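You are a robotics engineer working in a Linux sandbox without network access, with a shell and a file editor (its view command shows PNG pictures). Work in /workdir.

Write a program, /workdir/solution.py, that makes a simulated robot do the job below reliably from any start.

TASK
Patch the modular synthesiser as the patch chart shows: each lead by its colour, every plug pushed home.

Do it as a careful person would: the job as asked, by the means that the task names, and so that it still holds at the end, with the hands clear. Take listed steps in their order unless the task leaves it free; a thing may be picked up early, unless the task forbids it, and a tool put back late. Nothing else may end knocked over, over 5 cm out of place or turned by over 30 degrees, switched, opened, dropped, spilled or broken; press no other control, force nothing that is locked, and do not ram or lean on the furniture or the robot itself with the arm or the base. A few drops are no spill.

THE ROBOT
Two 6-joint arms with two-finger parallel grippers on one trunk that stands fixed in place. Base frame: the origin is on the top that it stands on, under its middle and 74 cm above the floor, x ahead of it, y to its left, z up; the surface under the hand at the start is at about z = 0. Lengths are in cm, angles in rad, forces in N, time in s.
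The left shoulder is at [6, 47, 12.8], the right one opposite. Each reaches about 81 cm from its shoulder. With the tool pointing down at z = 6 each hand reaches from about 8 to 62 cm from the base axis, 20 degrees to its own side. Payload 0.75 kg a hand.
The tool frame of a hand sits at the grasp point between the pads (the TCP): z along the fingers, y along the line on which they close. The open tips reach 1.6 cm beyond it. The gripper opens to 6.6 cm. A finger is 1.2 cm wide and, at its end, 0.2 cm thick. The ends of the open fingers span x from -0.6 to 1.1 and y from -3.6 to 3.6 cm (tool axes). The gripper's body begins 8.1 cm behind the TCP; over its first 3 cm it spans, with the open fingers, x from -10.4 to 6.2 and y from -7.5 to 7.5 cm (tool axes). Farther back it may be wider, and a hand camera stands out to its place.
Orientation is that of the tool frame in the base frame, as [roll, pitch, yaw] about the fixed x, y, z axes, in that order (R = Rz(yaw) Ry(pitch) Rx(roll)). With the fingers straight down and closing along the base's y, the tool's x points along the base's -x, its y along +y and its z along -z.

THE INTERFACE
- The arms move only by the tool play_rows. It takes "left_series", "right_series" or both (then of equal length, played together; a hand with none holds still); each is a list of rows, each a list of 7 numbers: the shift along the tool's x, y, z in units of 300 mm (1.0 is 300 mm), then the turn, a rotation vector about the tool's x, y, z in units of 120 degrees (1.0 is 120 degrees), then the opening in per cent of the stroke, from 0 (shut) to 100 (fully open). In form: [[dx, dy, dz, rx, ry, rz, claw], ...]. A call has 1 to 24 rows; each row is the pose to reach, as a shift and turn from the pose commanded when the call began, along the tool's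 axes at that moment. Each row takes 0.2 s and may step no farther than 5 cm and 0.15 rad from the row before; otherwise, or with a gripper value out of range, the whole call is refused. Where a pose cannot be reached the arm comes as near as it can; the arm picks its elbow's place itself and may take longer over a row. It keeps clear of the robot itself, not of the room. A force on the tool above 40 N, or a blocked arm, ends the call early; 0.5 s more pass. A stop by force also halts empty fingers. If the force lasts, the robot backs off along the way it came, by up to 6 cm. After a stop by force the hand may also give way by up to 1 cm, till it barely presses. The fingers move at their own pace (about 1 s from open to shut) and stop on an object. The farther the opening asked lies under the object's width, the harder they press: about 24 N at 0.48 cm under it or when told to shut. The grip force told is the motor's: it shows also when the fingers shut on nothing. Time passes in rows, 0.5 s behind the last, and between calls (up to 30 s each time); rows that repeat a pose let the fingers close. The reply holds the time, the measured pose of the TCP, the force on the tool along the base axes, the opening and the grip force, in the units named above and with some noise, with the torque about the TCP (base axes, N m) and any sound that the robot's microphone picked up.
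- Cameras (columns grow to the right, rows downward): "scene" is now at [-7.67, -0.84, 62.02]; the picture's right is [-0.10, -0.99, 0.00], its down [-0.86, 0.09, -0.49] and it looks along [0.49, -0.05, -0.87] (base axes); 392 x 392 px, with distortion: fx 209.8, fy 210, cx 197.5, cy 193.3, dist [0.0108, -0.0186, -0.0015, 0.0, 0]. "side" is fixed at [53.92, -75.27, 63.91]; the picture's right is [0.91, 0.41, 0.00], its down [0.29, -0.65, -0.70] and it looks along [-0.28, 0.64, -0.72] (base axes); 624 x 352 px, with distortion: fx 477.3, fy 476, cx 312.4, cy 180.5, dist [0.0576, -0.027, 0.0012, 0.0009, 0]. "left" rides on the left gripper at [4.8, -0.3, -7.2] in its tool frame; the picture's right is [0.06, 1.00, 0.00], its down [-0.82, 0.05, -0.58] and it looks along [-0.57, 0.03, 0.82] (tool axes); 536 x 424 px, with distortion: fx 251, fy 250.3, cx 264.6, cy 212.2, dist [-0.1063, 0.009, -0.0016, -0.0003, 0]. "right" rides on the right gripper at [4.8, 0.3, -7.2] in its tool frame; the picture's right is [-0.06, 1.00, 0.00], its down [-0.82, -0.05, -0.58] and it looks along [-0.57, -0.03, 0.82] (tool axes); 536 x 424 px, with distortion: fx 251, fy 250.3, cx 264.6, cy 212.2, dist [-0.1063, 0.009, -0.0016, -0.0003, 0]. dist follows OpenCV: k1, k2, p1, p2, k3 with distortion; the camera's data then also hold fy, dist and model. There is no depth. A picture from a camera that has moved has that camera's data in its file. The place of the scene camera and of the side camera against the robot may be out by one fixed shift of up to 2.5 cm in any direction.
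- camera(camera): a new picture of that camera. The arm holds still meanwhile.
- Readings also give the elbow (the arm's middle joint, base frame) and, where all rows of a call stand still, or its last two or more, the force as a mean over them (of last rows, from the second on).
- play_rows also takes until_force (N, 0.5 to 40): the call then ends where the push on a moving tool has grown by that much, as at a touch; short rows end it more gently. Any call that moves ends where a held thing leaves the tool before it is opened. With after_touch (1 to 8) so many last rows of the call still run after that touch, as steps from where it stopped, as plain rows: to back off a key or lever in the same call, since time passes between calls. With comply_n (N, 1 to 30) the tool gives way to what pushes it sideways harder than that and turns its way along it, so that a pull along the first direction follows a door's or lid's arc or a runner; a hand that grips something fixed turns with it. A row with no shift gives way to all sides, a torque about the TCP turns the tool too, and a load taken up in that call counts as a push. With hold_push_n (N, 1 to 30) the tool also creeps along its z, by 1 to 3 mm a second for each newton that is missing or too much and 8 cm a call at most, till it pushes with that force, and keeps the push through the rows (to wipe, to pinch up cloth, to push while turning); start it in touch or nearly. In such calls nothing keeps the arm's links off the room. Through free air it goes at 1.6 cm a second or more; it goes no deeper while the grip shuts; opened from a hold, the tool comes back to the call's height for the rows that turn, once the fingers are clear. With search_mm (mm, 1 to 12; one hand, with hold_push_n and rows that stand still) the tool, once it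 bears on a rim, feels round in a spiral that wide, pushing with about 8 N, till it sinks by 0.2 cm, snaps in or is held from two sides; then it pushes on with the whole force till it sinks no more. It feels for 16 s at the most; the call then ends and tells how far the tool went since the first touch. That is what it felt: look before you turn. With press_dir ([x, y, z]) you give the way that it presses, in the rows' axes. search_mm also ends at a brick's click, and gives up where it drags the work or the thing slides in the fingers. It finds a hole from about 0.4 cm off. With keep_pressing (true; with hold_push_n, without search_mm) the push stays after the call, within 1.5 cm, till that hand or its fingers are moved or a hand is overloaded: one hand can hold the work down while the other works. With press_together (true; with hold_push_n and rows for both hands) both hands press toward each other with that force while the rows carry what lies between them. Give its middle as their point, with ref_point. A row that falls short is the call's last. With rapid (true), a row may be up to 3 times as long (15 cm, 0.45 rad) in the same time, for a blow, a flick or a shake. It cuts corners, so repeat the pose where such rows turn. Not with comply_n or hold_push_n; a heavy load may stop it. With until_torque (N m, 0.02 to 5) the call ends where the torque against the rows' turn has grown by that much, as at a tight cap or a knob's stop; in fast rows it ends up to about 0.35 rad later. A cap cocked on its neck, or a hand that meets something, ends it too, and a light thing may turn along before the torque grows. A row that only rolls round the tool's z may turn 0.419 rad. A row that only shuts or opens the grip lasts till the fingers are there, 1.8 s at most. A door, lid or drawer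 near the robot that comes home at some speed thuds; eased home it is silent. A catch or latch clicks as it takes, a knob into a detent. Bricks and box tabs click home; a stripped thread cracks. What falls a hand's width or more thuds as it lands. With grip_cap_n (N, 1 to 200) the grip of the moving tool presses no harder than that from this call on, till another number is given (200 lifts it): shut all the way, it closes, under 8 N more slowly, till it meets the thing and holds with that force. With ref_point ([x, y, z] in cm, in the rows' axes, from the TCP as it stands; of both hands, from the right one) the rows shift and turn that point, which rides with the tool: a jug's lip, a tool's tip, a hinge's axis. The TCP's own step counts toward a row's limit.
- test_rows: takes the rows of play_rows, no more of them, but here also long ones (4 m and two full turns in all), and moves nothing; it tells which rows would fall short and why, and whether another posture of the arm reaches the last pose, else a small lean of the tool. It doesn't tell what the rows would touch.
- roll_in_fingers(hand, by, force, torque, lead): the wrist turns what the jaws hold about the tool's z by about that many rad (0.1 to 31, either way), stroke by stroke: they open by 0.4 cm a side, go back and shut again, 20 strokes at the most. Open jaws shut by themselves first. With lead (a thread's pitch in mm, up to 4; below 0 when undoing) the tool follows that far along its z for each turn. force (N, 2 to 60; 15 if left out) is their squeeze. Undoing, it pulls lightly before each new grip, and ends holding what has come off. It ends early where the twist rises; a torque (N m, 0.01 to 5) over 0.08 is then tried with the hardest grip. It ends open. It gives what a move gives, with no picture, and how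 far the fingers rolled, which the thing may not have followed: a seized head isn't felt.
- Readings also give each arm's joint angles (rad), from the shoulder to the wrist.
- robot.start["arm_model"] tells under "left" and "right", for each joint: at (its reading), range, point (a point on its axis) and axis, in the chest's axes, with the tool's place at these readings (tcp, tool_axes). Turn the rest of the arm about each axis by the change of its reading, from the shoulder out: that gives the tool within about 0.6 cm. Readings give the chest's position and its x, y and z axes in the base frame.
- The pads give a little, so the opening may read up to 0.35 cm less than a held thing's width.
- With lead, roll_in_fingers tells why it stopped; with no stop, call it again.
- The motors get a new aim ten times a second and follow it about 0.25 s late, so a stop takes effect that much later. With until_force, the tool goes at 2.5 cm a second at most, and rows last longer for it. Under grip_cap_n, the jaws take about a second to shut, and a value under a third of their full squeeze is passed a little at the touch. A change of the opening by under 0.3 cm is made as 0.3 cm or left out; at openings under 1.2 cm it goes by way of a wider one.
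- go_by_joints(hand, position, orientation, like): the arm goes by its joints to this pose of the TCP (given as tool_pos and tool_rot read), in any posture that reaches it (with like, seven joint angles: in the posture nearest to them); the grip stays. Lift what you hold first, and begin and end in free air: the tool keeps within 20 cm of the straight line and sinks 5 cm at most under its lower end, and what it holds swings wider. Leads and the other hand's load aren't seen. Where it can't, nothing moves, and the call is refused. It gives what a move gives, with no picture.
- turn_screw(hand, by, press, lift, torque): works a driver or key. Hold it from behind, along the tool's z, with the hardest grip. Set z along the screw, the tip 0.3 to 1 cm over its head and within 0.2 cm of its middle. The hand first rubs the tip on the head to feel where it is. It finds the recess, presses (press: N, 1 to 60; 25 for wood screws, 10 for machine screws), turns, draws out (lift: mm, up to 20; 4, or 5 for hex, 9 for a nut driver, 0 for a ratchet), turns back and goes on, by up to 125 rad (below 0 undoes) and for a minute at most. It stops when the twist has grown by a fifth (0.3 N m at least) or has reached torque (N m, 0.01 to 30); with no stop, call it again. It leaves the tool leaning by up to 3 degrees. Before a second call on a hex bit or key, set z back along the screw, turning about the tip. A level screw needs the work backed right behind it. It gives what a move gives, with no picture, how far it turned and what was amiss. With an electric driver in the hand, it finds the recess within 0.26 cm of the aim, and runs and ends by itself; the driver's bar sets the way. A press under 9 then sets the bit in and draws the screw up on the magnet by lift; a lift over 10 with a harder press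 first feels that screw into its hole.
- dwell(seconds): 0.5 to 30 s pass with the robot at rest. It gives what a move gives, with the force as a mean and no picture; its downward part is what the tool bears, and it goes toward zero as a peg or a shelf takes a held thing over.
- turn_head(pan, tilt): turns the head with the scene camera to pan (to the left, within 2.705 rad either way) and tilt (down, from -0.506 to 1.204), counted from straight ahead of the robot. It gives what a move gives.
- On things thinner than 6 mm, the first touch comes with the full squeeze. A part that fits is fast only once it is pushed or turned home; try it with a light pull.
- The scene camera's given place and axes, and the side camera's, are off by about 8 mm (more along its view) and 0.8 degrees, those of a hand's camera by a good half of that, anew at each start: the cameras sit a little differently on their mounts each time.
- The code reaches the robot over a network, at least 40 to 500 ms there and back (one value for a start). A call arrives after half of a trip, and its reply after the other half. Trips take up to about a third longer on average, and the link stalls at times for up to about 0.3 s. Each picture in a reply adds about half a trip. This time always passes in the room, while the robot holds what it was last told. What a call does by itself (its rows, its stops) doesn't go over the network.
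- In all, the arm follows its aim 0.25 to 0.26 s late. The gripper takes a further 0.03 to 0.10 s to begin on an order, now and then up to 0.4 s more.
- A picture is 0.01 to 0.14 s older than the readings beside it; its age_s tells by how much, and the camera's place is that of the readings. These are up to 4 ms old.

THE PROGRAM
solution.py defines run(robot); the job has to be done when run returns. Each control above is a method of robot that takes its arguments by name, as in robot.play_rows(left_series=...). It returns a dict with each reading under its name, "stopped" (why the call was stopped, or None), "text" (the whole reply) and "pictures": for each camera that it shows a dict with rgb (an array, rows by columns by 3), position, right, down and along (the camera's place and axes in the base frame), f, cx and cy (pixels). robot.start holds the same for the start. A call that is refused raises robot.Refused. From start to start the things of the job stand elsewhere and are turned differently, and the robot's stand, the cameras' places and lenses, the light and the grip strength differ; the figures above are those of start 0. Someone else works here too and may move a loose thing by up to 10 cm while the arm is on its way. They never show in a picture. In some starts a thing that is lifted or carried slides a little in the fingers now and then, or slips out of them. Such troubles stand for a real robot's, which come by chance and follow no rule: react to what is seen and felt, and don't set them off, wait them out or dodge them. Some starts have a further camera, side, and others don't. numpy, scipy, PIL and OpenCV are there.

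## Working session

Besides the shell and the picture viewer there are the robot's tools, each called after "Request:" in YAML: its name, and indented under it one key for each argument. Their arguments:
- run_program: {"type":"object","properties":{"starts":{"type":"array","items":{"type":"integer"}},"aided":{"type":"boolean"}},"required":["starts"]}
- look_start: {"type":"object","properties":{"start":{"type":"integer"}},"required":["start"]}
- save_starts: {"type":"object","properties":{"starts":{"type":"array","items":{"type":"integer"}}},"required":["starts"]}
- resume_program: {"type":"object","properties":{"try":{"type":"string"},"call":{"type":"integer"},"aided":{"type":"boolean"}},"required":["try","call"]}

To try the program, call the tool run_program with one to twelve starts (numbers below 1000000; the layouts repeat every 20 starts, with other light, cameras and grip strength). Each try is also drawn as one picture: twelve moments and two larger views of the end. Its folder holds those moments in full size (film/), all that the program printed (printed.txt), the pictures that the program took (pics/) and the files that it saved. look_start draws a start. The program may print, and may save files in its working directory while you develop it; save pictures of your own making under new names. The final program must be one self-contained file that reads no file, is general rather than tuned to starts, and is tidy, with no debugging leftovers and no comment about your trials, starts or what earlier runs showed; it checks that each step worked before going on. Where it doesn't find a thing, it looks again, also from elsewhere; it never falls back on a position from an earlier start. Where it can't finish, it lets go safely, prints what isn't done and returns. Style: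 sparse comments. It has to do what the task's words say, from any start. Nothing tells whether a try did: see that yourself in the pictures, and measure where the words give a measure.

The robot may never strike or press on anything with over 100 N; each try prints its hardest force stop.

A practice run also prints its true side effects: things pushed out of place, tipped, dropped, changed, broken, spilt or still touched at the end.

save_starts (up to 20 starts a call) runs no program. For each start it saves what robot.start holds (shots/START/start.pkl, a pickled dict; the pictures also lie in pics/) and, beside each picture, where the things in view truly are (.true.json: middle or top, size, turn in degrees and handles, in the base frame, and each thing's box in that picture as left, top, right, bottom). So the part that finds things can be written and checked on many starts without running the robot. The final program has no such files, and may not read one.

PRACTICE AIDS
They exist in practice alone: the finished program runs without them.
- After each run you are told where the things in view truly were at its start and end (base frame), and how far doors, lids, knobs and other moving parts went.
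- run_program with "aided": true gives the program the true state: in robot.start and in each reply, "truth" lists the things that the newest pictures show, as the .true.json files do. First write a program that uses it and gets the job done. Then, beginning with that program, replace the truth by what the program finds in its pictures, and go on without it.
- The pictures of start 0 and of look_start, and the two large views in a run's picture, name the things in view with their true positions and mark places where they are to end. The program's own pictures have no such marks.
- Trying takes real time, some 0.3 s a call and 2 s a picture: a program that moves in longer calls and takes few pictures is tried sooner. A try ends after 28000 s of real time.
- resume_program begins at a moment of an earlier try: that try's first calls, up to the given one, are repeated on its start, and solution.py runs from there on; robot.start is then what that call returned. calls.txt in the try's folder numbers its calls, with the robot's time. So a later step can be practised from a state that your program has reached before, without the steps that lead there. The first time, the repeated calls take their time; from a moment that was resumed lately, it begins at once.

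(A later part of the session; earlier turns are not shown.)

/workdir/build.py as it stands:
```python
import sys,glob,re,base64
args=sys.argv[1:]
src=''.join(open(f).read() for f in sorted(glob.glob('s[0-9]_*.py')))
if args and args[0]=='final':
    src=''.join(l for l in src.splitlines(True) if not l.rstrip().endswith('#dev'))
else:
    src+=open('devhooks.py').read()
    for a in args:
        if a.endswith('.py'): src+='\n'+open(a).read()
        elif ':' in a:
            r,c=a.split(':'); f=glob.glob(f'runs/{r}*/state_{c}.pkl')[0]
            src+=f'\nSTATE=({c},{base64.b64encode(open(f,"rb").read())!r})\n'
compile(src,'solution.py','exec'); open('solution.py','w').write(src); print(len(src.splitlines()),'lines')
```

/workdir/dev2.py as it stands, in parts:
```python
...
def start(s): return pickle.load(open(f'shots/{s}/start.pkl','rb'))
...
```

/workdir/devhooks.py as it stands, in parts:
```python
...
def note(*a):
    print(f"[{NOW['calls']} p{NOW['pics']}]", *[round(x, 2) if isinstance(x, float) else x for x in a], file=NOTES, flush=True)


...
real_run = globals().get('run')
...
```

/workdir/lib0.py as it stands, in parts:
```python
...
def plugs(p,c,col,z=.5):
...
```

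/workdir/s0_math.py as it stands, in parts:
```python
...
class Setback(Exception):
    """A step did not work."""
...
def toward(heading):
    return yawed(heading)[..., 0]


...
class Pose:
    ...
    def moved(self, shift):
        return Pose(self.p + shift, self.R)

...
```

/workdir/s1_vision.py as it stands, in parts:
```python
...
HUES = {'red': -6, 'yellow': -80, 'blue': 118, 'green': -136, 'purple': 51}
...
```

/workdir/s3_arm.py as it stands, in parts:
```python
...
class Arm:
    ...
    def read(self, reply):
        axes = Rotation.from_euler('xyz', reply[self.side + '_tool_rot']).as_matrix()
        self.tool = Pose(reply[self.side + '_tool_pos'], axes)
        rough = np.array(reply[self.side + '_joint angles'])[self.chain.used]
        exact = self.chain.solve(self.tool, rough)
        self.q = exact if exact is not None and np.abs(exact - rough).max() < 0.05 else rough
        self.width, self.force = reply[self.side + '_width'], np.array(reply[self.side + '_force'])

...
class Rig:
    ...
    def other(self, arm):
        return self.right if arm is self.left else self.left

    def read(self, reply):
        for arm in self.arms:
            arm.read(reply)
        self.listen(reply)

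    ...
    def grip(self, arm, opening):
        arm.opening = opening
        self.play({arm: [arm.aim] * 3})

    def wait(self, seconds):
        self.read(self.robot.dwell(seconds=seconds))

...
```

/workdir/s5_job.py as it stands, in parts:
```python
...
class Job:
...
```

Request:
run_program:
  starts: [221,223,224,226,227,230,232,233,234,235,236,237]
  aided: true

```text
start 221: the program ran to its end; ended at 34 s after 19 calls; force stops 0; side effects: synth red lead a is still touched; picture: runs/034_start221/film.png
truly, at the start (base frame, cm): red synth lead middle [40.8, 23.0, 0.2]; red plug middle [33.0, 21.4, 0.5], turned 115.0 degrees; red plug middle [34.6, 18.1, 0.5], turned 115.0 degrees; yellow synth lead middle [19.8, -18.8, 0.2]; yellow plug middle [12.2, -20.9, 0.5], turned 119.0 degrees; yellow plug middle [13.9, -24.1, 0.5], turned 119.0 degrees; blue synth lead middle [32.4, 20.8, 0.6]; blue plug middle [24.9, 22.9, 0.5], turned 86.0 degrees; blue plug middle [24.6, 19.3, 0.5], turned 86.0 degrees; green synth lead middle [47.2, -33.1, 0.2]; green plug middle [42.7, -29.3, 0.5], turned 73.0 degrees; green plug middle [41.6, -32.7, 0.5], turned 73.0 degrees; purple synth lead middle [57.2, 17.1, 0.2]; purple plug middle [49.4, 18.1, 0.5], turned 96.0 degrees; purple plug middle [49.7, 14.5, 0.5], turned 95.0 degrees; modular synthesiser middle [32.6, -3.9, 3.1], turned -102.0 degrees
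truly, at the end (base frame, cm): red synth lead middle [40.9, 22.8, 3.4]; red plug middle [33.5, 21.1, 6.4], turned 116.0 degrees; red plug middle [34.6, 17.8, 0.6], turned 121.0 degrees; yellow synth lead middle [19.8, -18.8, 0.2]; yellow plug middle [12.2, -20.9, 0.5], turned 119.0 degrees; yellow plug middle [13.9, -24.1, 0.5], turned 119.0 degrees; blue synth lead middle [33.3, 20.7, 4.0]; blue plug middle [26.1, 22.4, 1.2], turned 103.0 degrees; blue plug middle [26.7, 17.3, 0.7], turned 110.0 degrees; green synth lead middle [47.2, -33.1, 0.2]; green plug middle [42.7, -29.3, 0.5], turned 73.0 degrees; green plug middle [41.6, -32.7, 0.5], turned 73.0 degrees; purple synth lead middle [57.2, 17.1, 0.2]; purple plug middle [49.4, 18.1, 0.5], turned 96.0 degrees; purple plug middle [49.7, 14.5, 0.5], turned 95.0 degrees; modular synthesiser middle [32.6, -3.9, 3.1], turned -102.0 degrees
AttributeError: Can't get local object 'experiment.<locals>.Faulty'

start 223: the program ran to its end; ended at 32 s after 19 calls; force stops 0; side effects: synth red lead b is still touched; picture: runs/034_start223/film.png
truly, at the start (base frame, cm): red synth lead middle [25.4, 21.8, 0.2]; red plug middle [17.7, 23.7, 0.5], turned 89.0 degrees; red plug middle [17.6, 20.1, 0.5], turned 89.0 degrees; yellow synth lead middle [20.4, -15.6, 0.2]; yellow plug middle [12.5, -15.8, 0.5], turned 104.0 degrees; yellow plug middle [13.4, -19.3, 0.5], turned 104.0 degrees; blue synth lead middle [49.5, 27.3, 0.2]; blue plug middle [41.6, 27.9, 0.5], turned 99.0 degrees; blue plug middle [42.2, 24.3, 0.5], turned 99.0 degrees; green synth lead middle [34.3, -34.1, 0.2]; green plug middle [26.4, -34.1, 0.5], turned 103.0 degrees; green plug middle [27.2, -37.6, 0.5],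 turned 103.0 degrees; purple synth lead middle [54.7, 18.7, 0.2]; purple plug middle [46.8, 19.6, 0.5], turned 96.0 degrees; purple plug middle [47.2, 16.1, 0.5], turned 96.0 degrees; modular synthesiser middle [31.7, -1.9, 3.1], turned -80.0 degrees
truly, at the end (base frame, cm): red synth lead middle [25.2, 21.5, 3.3]; red plug middle [17.6, 24.0, 0.6], turned 83.0 degrees; red plug middle [17.7, 20.0, 6.8], turned 90.0 degrees; yellow synth lead middle [20.4, -15.6, 0.2]; yellow plug middle [12.5, -15.8, 0.5], turned 104.0 degrees; yellow plug middle [13.4, -19.3, 0.5], turned 104.0 degrees; blue synth lead middle [49.5, 27.3, 0.2]; blue plug middle [41.6, 27.9, 0.5], turned 99.0 degrees; blue plug middle [42.2, 24.3, 0.5], turned 99.0 degrees; green synth lead middle [34.3, -34.1, 0.2]; green plug middle [26.4, -34.1, 0.5], turned 103.0 degrees; green plug middle [27.2, -37.6, 0.5], turned 103.0 degrees; purple synth lead middle [54.7, 18.7, 0.2]; purple plug middle [46.8, 19.6, 0.5], turned 96.0 degrees; purple plug middle [47.2, 16.1, 0.5], turned 96.0 degrees; modular synthesiser middle [31.7, -1.9, 3.1], turned -80.0 degrees
AttributeError: Can't get local object 'experiment.<locals>.Faulty'

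start 224: the program ran to its end; ended at 47 s after 22 calls; force stops 0; side effects: synth red lead b is still touched; picture: runs/034_start224/film.png
truly, at the start (base frame, cm): red synth lead middle [24.7, 7.5, 0.2]; red plug middle [19.1, 13.1, 0.5], turned 59.0 degrees; red plug middle [17.2, 10.0, 0.5], turned 59.0 degrees; yellow synth lead middle [16.6, -20.0, 0.2]; yellow plug middle [10.6, -14.9, 0.5], turned 62.0 degrees; yellow plug middle [8.9, -18.1, 0.5], turned 62.0 degrees; blue synth lead middle [49.4, 27.9, 0.2]; blue plug middle [41.5, 28.9, 0.5], turned 96.0 degrees; blue plug middle [41.9, 25.3, 0.5], turned 96.0 degrees; green synth lead middle [42.7, -33.5, 0.2]; green plug middle [34.9, -32.1, 0.5], turned 93.0 degrees; green plug middle [35.1, -35.7, 0.5], turned 93.0 degrees; purple synth lead middle [56.6, 13.9, 0.2]; purple plug middle [50.2, 18.5, 0.5], turned 68.0 degrees; purple plug middle [48.8, 15.2, 0.5], turned 68.0 degrees; modular synthesiser middle [32.4, -3.7, 3.1], turned -97.0 degrees
truly, at the end (base frame, cm): red synth lead middle [26.3, 3.7, 21.0]; red plug middle [25.1, 5.2, 8.0], turned -15.0 degrees; red plug middle [25.1, 3.0, 34.0], turned 136.0 degrees; yellow synth lead middle [16.6, -20.0, 0.2]; yellow plug middle [10.6, -14.9, 0.5], turned 62.0 degrees; yellow plug middle [8.9, -18.1, 0.5], turned 62.0 degrees; blue synth lead middle [49.4, 27.9, 0.2]; blue plug middle [41.5, 28.9, 0.5], turned 96.0 degrees; blue plug middle [41.9, 25.3, 0.5], turned 96.0 degrees; green synth lead middle [42.7, -33.5, 0.2]; green plug middle [34.9, -32.1, 0.5], turned 93.0 degrees; green plug middle [35.1, -35.7, 0.5], turned 93.0 degrees; purple synth lead middle [56.6, 13.9, 0.2]; purple plug middle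 [50.2, 18.5, 0.5], turned 68.0 degrees; purple plug middle [48.8, 15.2, 0.5], turned 68.0 degrees; teal block middle [37.1, -47.8, 3.8], turned -93.0 degrees
AttributeError: Can't get local object 'experiment.<locals>.Faulty'

start 226: the program ran to its end; ended at 37 s after 19 calls; force stops 0; side effects: synth red lead b is still touched; picture: runs/034_start226/film.png
truly, at the start (base frame, cm): red synth lead middle [21.9, 16.8, 0.2]; red plug middle [15.2, 21.1, 0.5], turned 71.0 degrees; red plug middle [14.0, 17.6, 0.5], turned 71.0 degrees; yellow synth lead middle [31.3, -27.9, 0.2]; yellow plug middle [23.8, -25.5, 0.5], turned 85.0 degrees; yellow plug middle [23.5, -29.1, 0.5], turned 85.0 degrees; blue synth lead middle [46.8, 27.8, 0.2]; blue plug middle [39.6, 30.9, 0.5], turned 80.0 degrees; blue plug middle [39.0, 27.4, 0.5], turned 80.0 degrees; green synth lead middle [45.1, -32.4, 0.2]; green plug middle [37.2, -33.0, 0.5], turned 107.0 degrees; green plug middle [38.3, -36.4, 0.5], turned 107.0 degrees; purple synth lead middle [59.8, 15.9, 0.2]; purple plug middle [52.2, 13.7, 0.5], turned 120.0 degrees; purple plug middle [54.0, 10.5, 0.5], turned 119.0 degrees; modular synthesiser middle [31.8, -3.2, 3.1], turned -111.0 degrees
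truly, at the end (base frame, cm): red synth lead middle [21.7, 16.5, 2.9]; red plug middle [15.3, 21.3, 0.5], turned 68.0 degrees; red plug middle [14.1, 17.5, 6.5], turned 73.0 degrees; yellow synth lead middle [31.3, -27.9, 0.2]; yellow plug middle [23.8, -25.5, 0.5], turned 85.0 degrees; yellow plug middle [23.5, -29.1, 0.5], turned 85.0 degrees; blue synth lead middle [46.8, 27.8, 0.2]; blue plug middle [39.6, 30.9, 0.5], turned 80.0 degrees; blue plug middle [39.0, 27.4, 0.5], turned 80.0 degrees; green synth lead middle [45.1, -32.4, 0.2]; green plug middle [37.2, -33.0, 0.5], turned 107.0 degrees; green plug middle [38.3, -36.4, 0.5], turned 107.0 degrees; purple synth lead middle [59.8, 15.9, 0.2]; purple plug middle [52.2, 13.7, 0.5], turned 120.0 degrees; purple plug middle [54.0, 10.5, 0.5], turned 119.0 degrees; modular synthesiser middle [31.8, -3.2, 3.1], turned -111.0 degrees
AttributeError: Can't get local object 'experiment.<locals>.Faulty'

start 227: the program ran to its end; ended at 36 s after 19 calls; force stops 0; side effects: synth red lead b is still touched; picture: runs/034_start227/film.png
truly, at the start (base frame, cm): red synth lead middle [23.1, 18.6, 0.2]; red plug middle [15.7, 21.7, 0.5], turned 81.0 degrees; red plug middle [15.2, 18.1, 0.5], turned 81.0 degrees; yellow synth lead middle [18.8, -17.2, 0.2]; yellow plug middle [13.2, -11.4, 0.5], turned 71.0 degrees; yellow plug middle [12.0, -14.8, 0.5], turned 71.0 degrees; blue synth lead middle [33.5, 32.7, 0.2]; blue plug middle [25.6, 33.8, 0.5], turned 95.0 degrees; blue plug middle [26.0, 30.2, 0.5], turned 95.0 degrees; green synth lead middle [38.8, -30.1, 0.2]; green plug middle [31.1, -31.6, 0.5], turned 114.0 degrees; green plug middle [32.6, -34.9, 0.5], turned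 114.0 degrees; purple synth lead middle [50.7, 17.6, 0.2]; purple plug middle [44.2, 22.2, 0.5], turned 68.0 degrees; purple plug middle [42.8, 18.8, 0.5], turned 68.0 degrees; modular synthesiser middle [31.7, -2.6, 3.1], turned -105.0 degrees
truly, at the end (base frame, cm): red synth lead middle [22.9, 18.2, 3.1]; red plug middle [15.7, 21.9, 0.5], turned 75.0 degrees; red plug middle [15.2, 17.9, 6.5], turned 82.0 degrees; yellow synth lead middle [18.8, -17.2, 0.2]; yellow plug middle [13.2, -11.4, 0.5], turned 71.0 degrees; yellow plug middle [12.0, -14.8, 0.5], turned 71.0 degrees; blue synth lead middle [33.5, 32.7, 0.2]; blue plug middle [25.6, 33.8, 0.5], turned 95.0 degrees; blue plug middle [26.0, 30.2, 0.5], turned 95.0 degrees; green synth lead middle [38.8, -30.1, 0.2]; green plug middle [31.1, -31.6, 0.5], turned 114.0 degrees; green plug middle [32.6, -34.9, 0.5], turned 114.0 degrees; purple synth lead middle [50.7, 17.6, 0.2]; purple plug middle [44.2, 22.2, 0.5], turned 68.0 degrees; purple plug middle [42.8, 18.8, 0.5], turned 68.0 degrees; modular synthesiser middle [31.7, -2.6, 3.1], turned -105.0 degrees
AttributeError: Can't get local object 'experiment.<locals>.Faulty'

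start 230: the program ran to its end; ended at 41 s after 22 calls; force stops 0; side effects: synth red lead b is still touched; picture: runs/034_start230/film.png
truly, at the start (base frame, cm): red synth lead middle [19.5, 20.1, 0.3]; red plug middle [11.5, 19.7, 0.5], turned 106.0 degrees; red plug middle [12.5, 16.3, 0.5], turned 106.0 degrees; yellow synth lead middle [34.5, -15.9, 0.3]; yellow plug middle [27.1, -18.6, 0.5], turned 123.0 degrees; yellow plug middle [29.1, -21.6, 0.5], turned 123.0 degrees; blue synth lead middle [43.2, 34.3, 0.2]; blue plug middle [37.2, 39.4, 0.5], turned 63.0 degrees; blue plug middle [35.6, 36.2, 0.5], turned 62.0 degrees; green synth lead middle [40.3, -26.7, 0.2]; green plug middle [32.5, -25.8, 0.5], turned 96.0 degrees; green plug middle [32.9, -29.4, 0.5], turned 96.0 degrees; purple synth lead middle [52.3, 22.3, 0.2]; purple plug middle [45.7, 26.6, 0.5], turned 70.0 degrees; purple plug middle [44.5, 23.2, 0.5], turned 70.0 degrees; modular synthesiser middle [31.2, 3.6, 3.1], turned -85.0 degrees
truly, at the end (base frame, cm): red synth lead middle [23.6, 18.2, 20.5]; red plug middle [22.5, 19.7, 7.8], turned -12.0 degrees; red plug middle [20.8, 18.5, 32.8], turned 104.0 degrees; yellow synth lead middle [34.5, -15.9, 0.3]; yellow plug middle [27.1, -18.6, 0.5], turned 123.0 degrees; yellow plug middle [29.1, -21.6, 0.5], turned 123.0 degrees; blue synth lead middle [43.2, 34.3, 0.2]; blue plug middle [37.2, 39.4, 0.5], turned 63.0 degrees; blue plug middle [35.6, 36.2, 0.5], turned 62.0 degrees; green synth lead middle [40.3, -26.7, 0.2]; green plug middle [32.5, -25.8, 0.5], turned 96.0 degrees; green plug middle [32.9, -29.4, 0.5], turned 96.0 degrees; purple synth lead middle [52.3, 22.3, 0.2]; purple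 plug middle [45.7, 26.6, 0.5], turned 70.0 degrees; purple plug middle [44.5, 23.2, 0.5], turned 70.0 degrees; modular synthesiser middle [31.2, 3.6, 3.1], turned -85.0 degrees
AttributeError: Can't get local object 'experiment.<locals>.Faulty'

start 232: the program ran to its end; ended at 38 s after 19 calls; force stops 0; side effects: synth red lead a is still touched; picture: runs/034_start232/film.png
truly, at the start (base frame, cm): red synth lead middle [33.9, 18.3, 0.2]; red plug middle [26.6, 21.4, 0.5], turned 80.0 degrees; red plug middle [26.0, 17.9, 0.5], turned 80.0 degrees; yellow synth lead middle [18.6, -19.3, 0.2]; yellow plug middle [10.7, -21.0, 0.5], turned 129.0 degrees; yellow plug middle [13.0, -23.8, 0.5], turned 129.0 degrees; blue synth lead middle [51.2, 31.4, 0.2]; blue plug middle [43.3, 31.3, 0.5], turned 104.0 degrees; blue plug middle [44.1, 27.8, 0.5], turned 104.0 degrees; green synth lead middle [35.1, -29.9, 0.2]; green plug middle [27.3, -28.8, 0.5], turned 95.0 degrees; green plug middle [27.6, -32.4, 0.5], turned 95.0 degrees; purple synth lead middle [56.2, 16.7, 0.2]; purple plug middle [49.5, 20.9, 0.5], turned 71.0 degrees; purple plug middle [48.3, 17.5, 0.5], turned 71.0 degrees; modular synthesiser middle [30.6, -2.9, 3.1], turned -113.0 degrees
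truly, at the end (base frame, cm): red synth lead middle [33.8, 18.6, 2.9]; red plug middle [26.7, 21.2, 6.6], turned 80.0 degrees; red plug middle [25.9, 17.6, 0.5], turned 84.0 degrees; yellow synth lead middle [18.6, -19.3, 0.2]; yellow plug middle [10.7, -21.0, 0.5], turned 129.0 degrees; yellow plug middle [13.0, -23.8, 0.5], turned 129.0 degrees; blue synth lead middle [51.2, 31.4, 0.2]; blue plug middle [43.3, 31.3, 0.5], turned 104.0 degrees; blue plug middle [44.1, 27.8, 0.5], turned 104.0 degrees; green synth lead middle [35.1, -29.9, 0.2]; green plug middle [27.3, -28.8, 0.5], turned 95.0 degrees; green plug middle [27.6, -32.4, 0.5], turned 95.0 degrees; purple synth lead middle [56.2, 16.7, 0.2]; purple plug middle [49.5, 20.9, 0.5], turned 71.0 degrees; purple plug middle [48.3, 17.5, 0.5], turned 71.0 degrees; modular synthesiser middle [30.6, -2.9, 3.1], turned -113.0 degrees
AttributeError: Can't get local object 'experiment.<locals>.Faulty'

start 233: the program ran to its end; ended at 32 s after 19 calls; force stops 0; side effects: synth red lead b is still touched; picture: runs/034_start233/film.png
truly, at the start (base frame, cm): red synth lead middle [33.2, 24.2, 0.2]; red plug middle [25.3, 24.8, 0.5], turned 100.0 degrees; red plug middle [25.9, 21.2, 0.5], turned 100.0 degrees; yellow synth lead middle [27.0, -16.8, 0.2]; yellow plug middle [19.6, -14.2, 0.5], turned 84.0 degrees; yellow plug middle [19.2, -17.8, 0.5], turned 84.0 degrees; blue synth lead middle [36.3, 29.4, 0.2]; blue plug middle [28.6, 31.5, 0.5], turned 88.0 degrees; blue plug middle [28.5, 27.9, 0.5], turned 88.0 degrees; green synth lead middle [38.5, -33.3, 0.2]; green plug middle [30.8, -31.4, 0.5], turned 89.0 degrees; green plug middle [30.8, -35.0, 0.5], turned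 89.0 degrees; purple synth lead middle [50.6, 17.9, 0.2]; purple plug middle [43.3, 21.0, 0.5], turned 80.0 degrees; purple plug middle [42.7, 17.4, 0.5], turned 80.0 degrees; modular synthesiser middle [36.6, -3.4, 3.1], turned -98.0 degrees
truly, at the end (base frame, cm): red synth lead middle [33.3, 23.7, 2.9]; red plug middle [25.3, 25.0, 0.5], turned 95.0 degrees; red plug middle [26.2, 21.0, 6.6], turned 100.0 degrees; yellow synth lead middle [27.0, -16.8, 0.2]; yellow plug middle [19.6, -14.2, 0.5], turned 84.0 degrees; yellow plug middle [19.2, -17.8, 0.5], turned 84.0 degrees; blue synth lead middle [36.3, 29.4, 0.2]; blue plug middle [28.6, 31.5, 0.5], turned 88.0 degrees; blue plug middle [28.5, 27.9, 0.5], turned 88.0 degrees; green synth lead middle [38.5, -33.3, 0.2]; green plug middle [30.8, -31.4, 0.5], turned 89.0 degrees; green plug middle [30.8, -35.0, 0.5], turned 89.0 degrees; purple synth lead middle [50.6, 17.9, 0.2]; purple plug middle [43.3, 21.0, 0.5], turned 80.0 degrees; modular synthesiser middle [36.6, -3.4, 3.1], turned -98.0 degrees; red block middle [29.3, -47.8, 2.5], turned -87.0 degrees
AttributeError: Can't get local object 'experiment.<locals>.Faulty'

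start 234: the program ran to its end; ended at 34 s after 19 calls; force stops 0; side effects: synth red lead a is still touched; picture: runs/034_start234/film.png
truly, at the start (base frame, cm): red synth lead middle [35.7, 21.9, 0.2]; red plug middle [28.8, 25.8, 0.5], turned 74.0 degrees; red plug middle [27.8, 22.3, 0.5], turned 74.0 degrees; yellow synth lead middle [27.5, -21.2, 0.2]; yellow plug middle [19.7, -20.6, 0.5], turned 99.0 degrees; yellow plug middle [20.2, -24.2, 0.5], turned 99.0 degrees; blue synth lead middle [44.1, 36.5, 0.2]; blue plug middle [36.7, 33.8, 0.5], turned 123.0 degrees; blue plug middle [38.7, 30.8, 0.5], turned 123.0 degrees; green synth lead middle [30.6, -32.3, 0.2]; green plug middle [23.3, -29.3, 0.5], turned 81.0 degrees; green plug middle [22.7, -32.8, 0.5], turned 81.0 degrees; purple synth lead middle [54.7, 21.4, 0.2]; purple plug middle [48.5, 26.4, 0.5], turned 64.0 degrees; purple plug middle [47.0, 23.1, 0.5], turned 64.0 degrees; modular synthesiser middle [37.7, 1.1, 3.1], turned -90.0 degrees
truly, at the end (base frame, cm): red synth lead middle [35.7, 22.0, 3.1]; red plug middle [28.9, 25.4, 6.5], turned 74.0 degrees; red plug middle [27.7, 22.0, 0.6], turned 79.0 degrees; yellow synth lead middle [27.5, -21.2, 0.2]; yellow plug middle [19.7, -20.6, 0.5], turned 99.0 degrees; yellow plug middle [20.2, -24.2, 0.5], turned 99.0 degrees; blue synth lead middle [44.1, 36.5, 0.2]; blue plug middle [36.7, 33.8, 0.5], turned 123.0 degrees; blue plug middle [38.7, 30.8, 0.5], turned 123.0 degrees; green synth lead middle [30.6, -32.3, 0.2]; green plug middle [23.3, -29.3, 0.5], turned 81.0 degrees; green plug middle [22.7, -32.8, 0.5], turned 81.0 degrees; purple synth lead middle [54.7, 21.4, 0.2]; purple plug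 middle [48.5, 26.4, 0.5], turned 64.0 degrees; purple plug middle [47.0, 23.1, 0.5], turned 64.0 degrees; modular synthesiser middle [37.7, 1.1, 3.1], turned -90.0 degrees
AttributeError: Can't get local object 'experiment.<locals>.Faulty'

start 235: the program ran to its end; ended at 41 s after 22 calls; force stops 0; side effects: synth red lead b is still touched; picture: runs/034_start235/film.png
truly, at the start (base frame, cm): red synth lead middle [25.0, 9.7, 0.2]; red plug middle [18.4, 14.1, 0.5], turned 70.0 degrees; red plug middle [17.2, 10.7, 0.5], turned 70.0 degrees; yellow synth lead middle [21.4, -21.4, 0.2]; yellow plug middle [15.1, -16.6, 0.5], turned 65.0 degrees; yellow plug middle [13.6, -19.8, 0.5], turned 65.0 degrees; blue synth lead middle [36.9, 26.2, 0.2]; blue plug middle [29.4, 28.7, 0.5], turned 85.0 degrees; blue plug middle [29.1, 25.1, 0.5], turned 85.0 degrees; green synth lead middle [34.3, -36.0, 0.2]; green plug middle [28.3, -30.9, 0.5], turned 62.0 degrees; green plug middle [26.6, -34.0, 0.5], turned 62.0 degrees; purple synth lead middle [51.6, 22.1, 0.2]; purple plug middle [43.7, 22.5, 0.5], turned 100.0 degrees; purple plug middle [44.3, 18.9, 0.5], turned 100.0 degrees; modular synthesiser middle [35.7, -3.9, 3.1], turned -78.0 degrees
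truly, at the end (base frame, cm): red synth lead middle [25.2, 6.1, 19.5]; red plug middle [24.8, 8.1, 6.4], turned -71.0 degrees; red plug middle [24.6, 6.8, 32.8], turned 139.0 degrees; yellow synth lead middle [21.4, -21.4, 0.2]; yellow plug middle [15.1, -16.6, 0.5], turned 65.0 degrees; yellow plug middle [13.6, -19.8, 0.5], turned 65.0 degrees; blue synth lead middle [36.9, 26.2, 0.2]; blue plug middle [29.4, 28.7, 0.5], turned 85.0 degrees; blue plug middle [29.1, 25.1, 0.5], turned 85.0 degrees; green synth lead middle [34.3, -36.0, 0.2]; green plug middle [28.3, -30.9, 0.5], turned 62.0 degrees; green plug middle [26.6, -34.0, 0.5], turned 62.0 degrees; purple synth lead middle [51.6, 22.1, 0.2]; purple plug middle [43.7, 22.5, 0.5], turned 100.0 degrees; purple plug middle [44.3, 18.9, 0.5], turned 100.0 degrees; teal block middle [37.1, -47.8, 3.8], turned -93.0 degrees
AttributeError: Can't get local object 'experiment.<locals>.Faulty'

start 236: the program ran to its end; ended at 40 s after 19 calls; force stops 0; side effects: synth red lead b is still touched; picture: runs/034_start236/film.png
truly, at the start (base frame, cm): red synth lead middle [28.6, 19.1, 0.2]; red plug middle [21.9, 23.3, 0.5], turned 71.0 degrees; red plug middle [20.7, 19.9, 0.5], turned 71.0 degrees; yellow synth lead middle [23.6, -17.9, 0.2]; yellow plug middle [15.8, -15.7, 0.5], turned 103.0 degrees; yellow plug middle [16.6, -19.2, 0.5], turned 103.0 degrees; blue synth lead middle [47.6, 26.0, 0.2]; blue plug middle [40.4, 28.9, 0.5], turned 77.0 degrees; blue plug middle [39.6, 25.4, 0.5], turned 77.0 degrees; green synth lead middle [32.0, -32.1, 0.2]; green plug middle [24.6, -29.5, 0.5], turned 84.0 degrees; green plug middle [24.2, -33.1, 0.5], turned 84.0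 degrees; purple synth lead middle [54.3, 21.0, 0.2]; purple plug middle [46.8, 23.4, 0.5], turned 85.0 degrees; purple plug middle [46.5, 19.8, 0.5], turned 85.0 degrees; modular synthesiser middle [34.7, -2.4, 3.1], turned -114.0 degrees
truly, at the end (base frame, cm): red synth lead middle [28.2, 18.6, 3.0]; red plug middle [21.9, 23.6, 0.5], turned 66.0 degrees; red plug middle [20.7, 19.9, 6.7], turned 71.0 degrees; yellow synth lead middle [23.6, -17.9, 0.2]; yellow plug middle [15.8, -15.7, 0.5], turned 103.0 degrees; yellow plug middle [16.6, -19.2, 0.5], turned 103.0 degrees; blue synth lead middle [47.6, 26.0, 0.2]; blue plug middle [40.4, 28.9, 0.5], turned 77.0 degrees; blue plug middle [39.6, 25.4, 0.5], turned 77.0 degrees; green synth lead middle [32.0, -32.1, 0.2]; green plug middle [24.6, -29.5, 0.5], turned 84.0 degrees; green plug middle [24.2, -33.1, 0.5], turned 84.0 degrees; purple synth lead middle [54.3, 21.0, 0.2]; purple plug middle [46.8, 23.4, 0.5], turned 85.0 degrees; purple plug middle [46.5, 19.8, 0.5], turned 85.0 degrees; modular synthesiser middle [34.7, -2.4, 3.1], turned -114.0 degrees
AttributeError: Can't get local object 'experiment.<locals>.Faulty'

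start 237: the program ran to its end; ended at 47 s after 22 calls; force stops 0; side effects: synth red lead b is still touched; picture: runs/034_start237/film.png
truly, at the start (base frame, cm): red synth lead middle [20.1, 14.1, 0.2]; red plug middle [15.2, 20.4, 0.5], turned 52.0 degrees; red plug middle [13.0, 17.5, 0.5], turned 52.0 degrees; yellow synth lead middle [19.3, -21.1, 0.2]; yellow plug middle [14.4, -14.9, 0.5], turned 51.0 degrees; yellow plug middle [12.1, -17.7, 0.5], turned 51.0 degrees; blue synth lead middle [46.1, 34.3, 0.2]; blue plug middle [38.2, 33.2, 0.5], turned 112.0 degrees; blue plug middle [39.6, 29.8, 0.5], turned 112.0 degrees; green synth lead middle [30.2, -35.5, 0.2]; green plug middle [22.9, -32.5, 0.5], turned 81.0 degrees; green plug middle [22.3, -36.0, 0.5], turned 81.0 degrees; purple synth lead middle [48.9, 20.3, 0.2]; purple plug middle [41.0, 20.1, 0.5], turned 104.0 degrees; purple plug middle [41.9, 16.6, 0.5], turned 104.0 degrees; modular synthesiser middle [29.1, -3.1, 3.1], turned -93.0 degrees
truly, at the end (base frame, cm): red synth lead middle [22.6, 9.4, 18.9]; red plug middle [23.5, 12.9, 6.6], turned -87.0 degrees; red plug middle [20.5, 9.4, 31.9], turned 113.0 degrees; yellow synth lead middle [19.3, -21.1, 0.2]; yellow plug middle [14.4, -14.9, 0.5], turned 51.0 degrees; yellow plug middle [12.1, -17.7, 0.5], turned 51.0 degrees; blue synth lead middle [46.1, 34.3, 0.2]; blue plug middle [38.2, 33.2, 0.5], turned 112.0 degrees; blue plug middle [39.6, 29.8, 0.5], turned 112.0 degrees; green synth lead middle [30.2, -35.5, 0.2]; green plug middle [22.9, -32.5, 0.5], turned 81.0 degrees; green plug middle [22.3, -36.0, 0.5], turned 81.0 degrees; purple synth lead middle [48.9, 20.3, 0.2]; purple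 plug middle [41.0, 20.1, 0.5], turned 104.0 degrees; purple plug middle [41.9, 16.6, 0.5], turned 104.0 degrees; modular synthesiser middle [29.1, -3.1, 3.1], turned -93.0 degrees
AttributeError: Can't get local object 'experiment.<locals>.Faulty'
```

```bash
cd /workdir && cat > e9.py <<'E'
DEV_PATIENCE = 24


def experiment(robot):
    import random
    rnd = random.Random(int(abs(robot.start['left_tool_pos'][0] * 1000)))
    colours = list(HUES); rnd.shuffle(colours)
    plan = {'lose': set(colours[:2]), 'miss': set(colours[2:4]), 'drop': {colours[4]}}
    note('PLAN', plan)
    hover0, push0, spot0 = Job.hover, Job.push_home, Job.spot_hanging

    def hover(self, arm, colour, jack, hole):
        if colour in plan['lose'] and colour in self.room.plugs.values():
            plan['lose'].discard(colour)
            hover0(self, arm, colour, jack, hole)
            note('FAULT lose', colour)
            arm.upright = False
            raise Setback('injected loss')
        return hover0(self, arm, colour, jack, hole)

    def push_home(self, arm, colour, mouth):
        if colour in plan['miss'] and colour in self.room.plugs.values():
            plan['miss'].discard(colour)
            off = rnd.uniform(0.2, 0.45) * toward(rnd.uniform(0, 360))
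            note('FAULT miss', colour, off)
            mouth = mouth.moved(off)
        return push0(self, arm, colour, mouth)

    def spot_hanging(self, arm, colour, swing):
        seen = spot0(self, arm, colour, swing)
        if colour in plan['drop'] and rnd.random() < 0.6:
            plan['drop'].discard(colour)
            note('FAULT drop', colour)
            holder = self.rig.other(arm)
            self.rig.grip(holder, 2.0)
            self.rig.wait(1)
            self.rig.grip(holder, 0)
        return seen

    Job.hover, Job.push_home, Job.spot_hanging = hover, push_home, spot_hanging
    real_run(robot)
E
python3 build.py e9.py; rm -rf runs/034_*; python3 -c "
import numpy as np
exec(open('s0_math.py').read()); print(toward(12.3))"; df -h /workdir | tail -1
```

```text
1824 lines
[0.97704557 0.21303039 0.        ]
/dev/vda        252G  6.2G   75G   8% /
```

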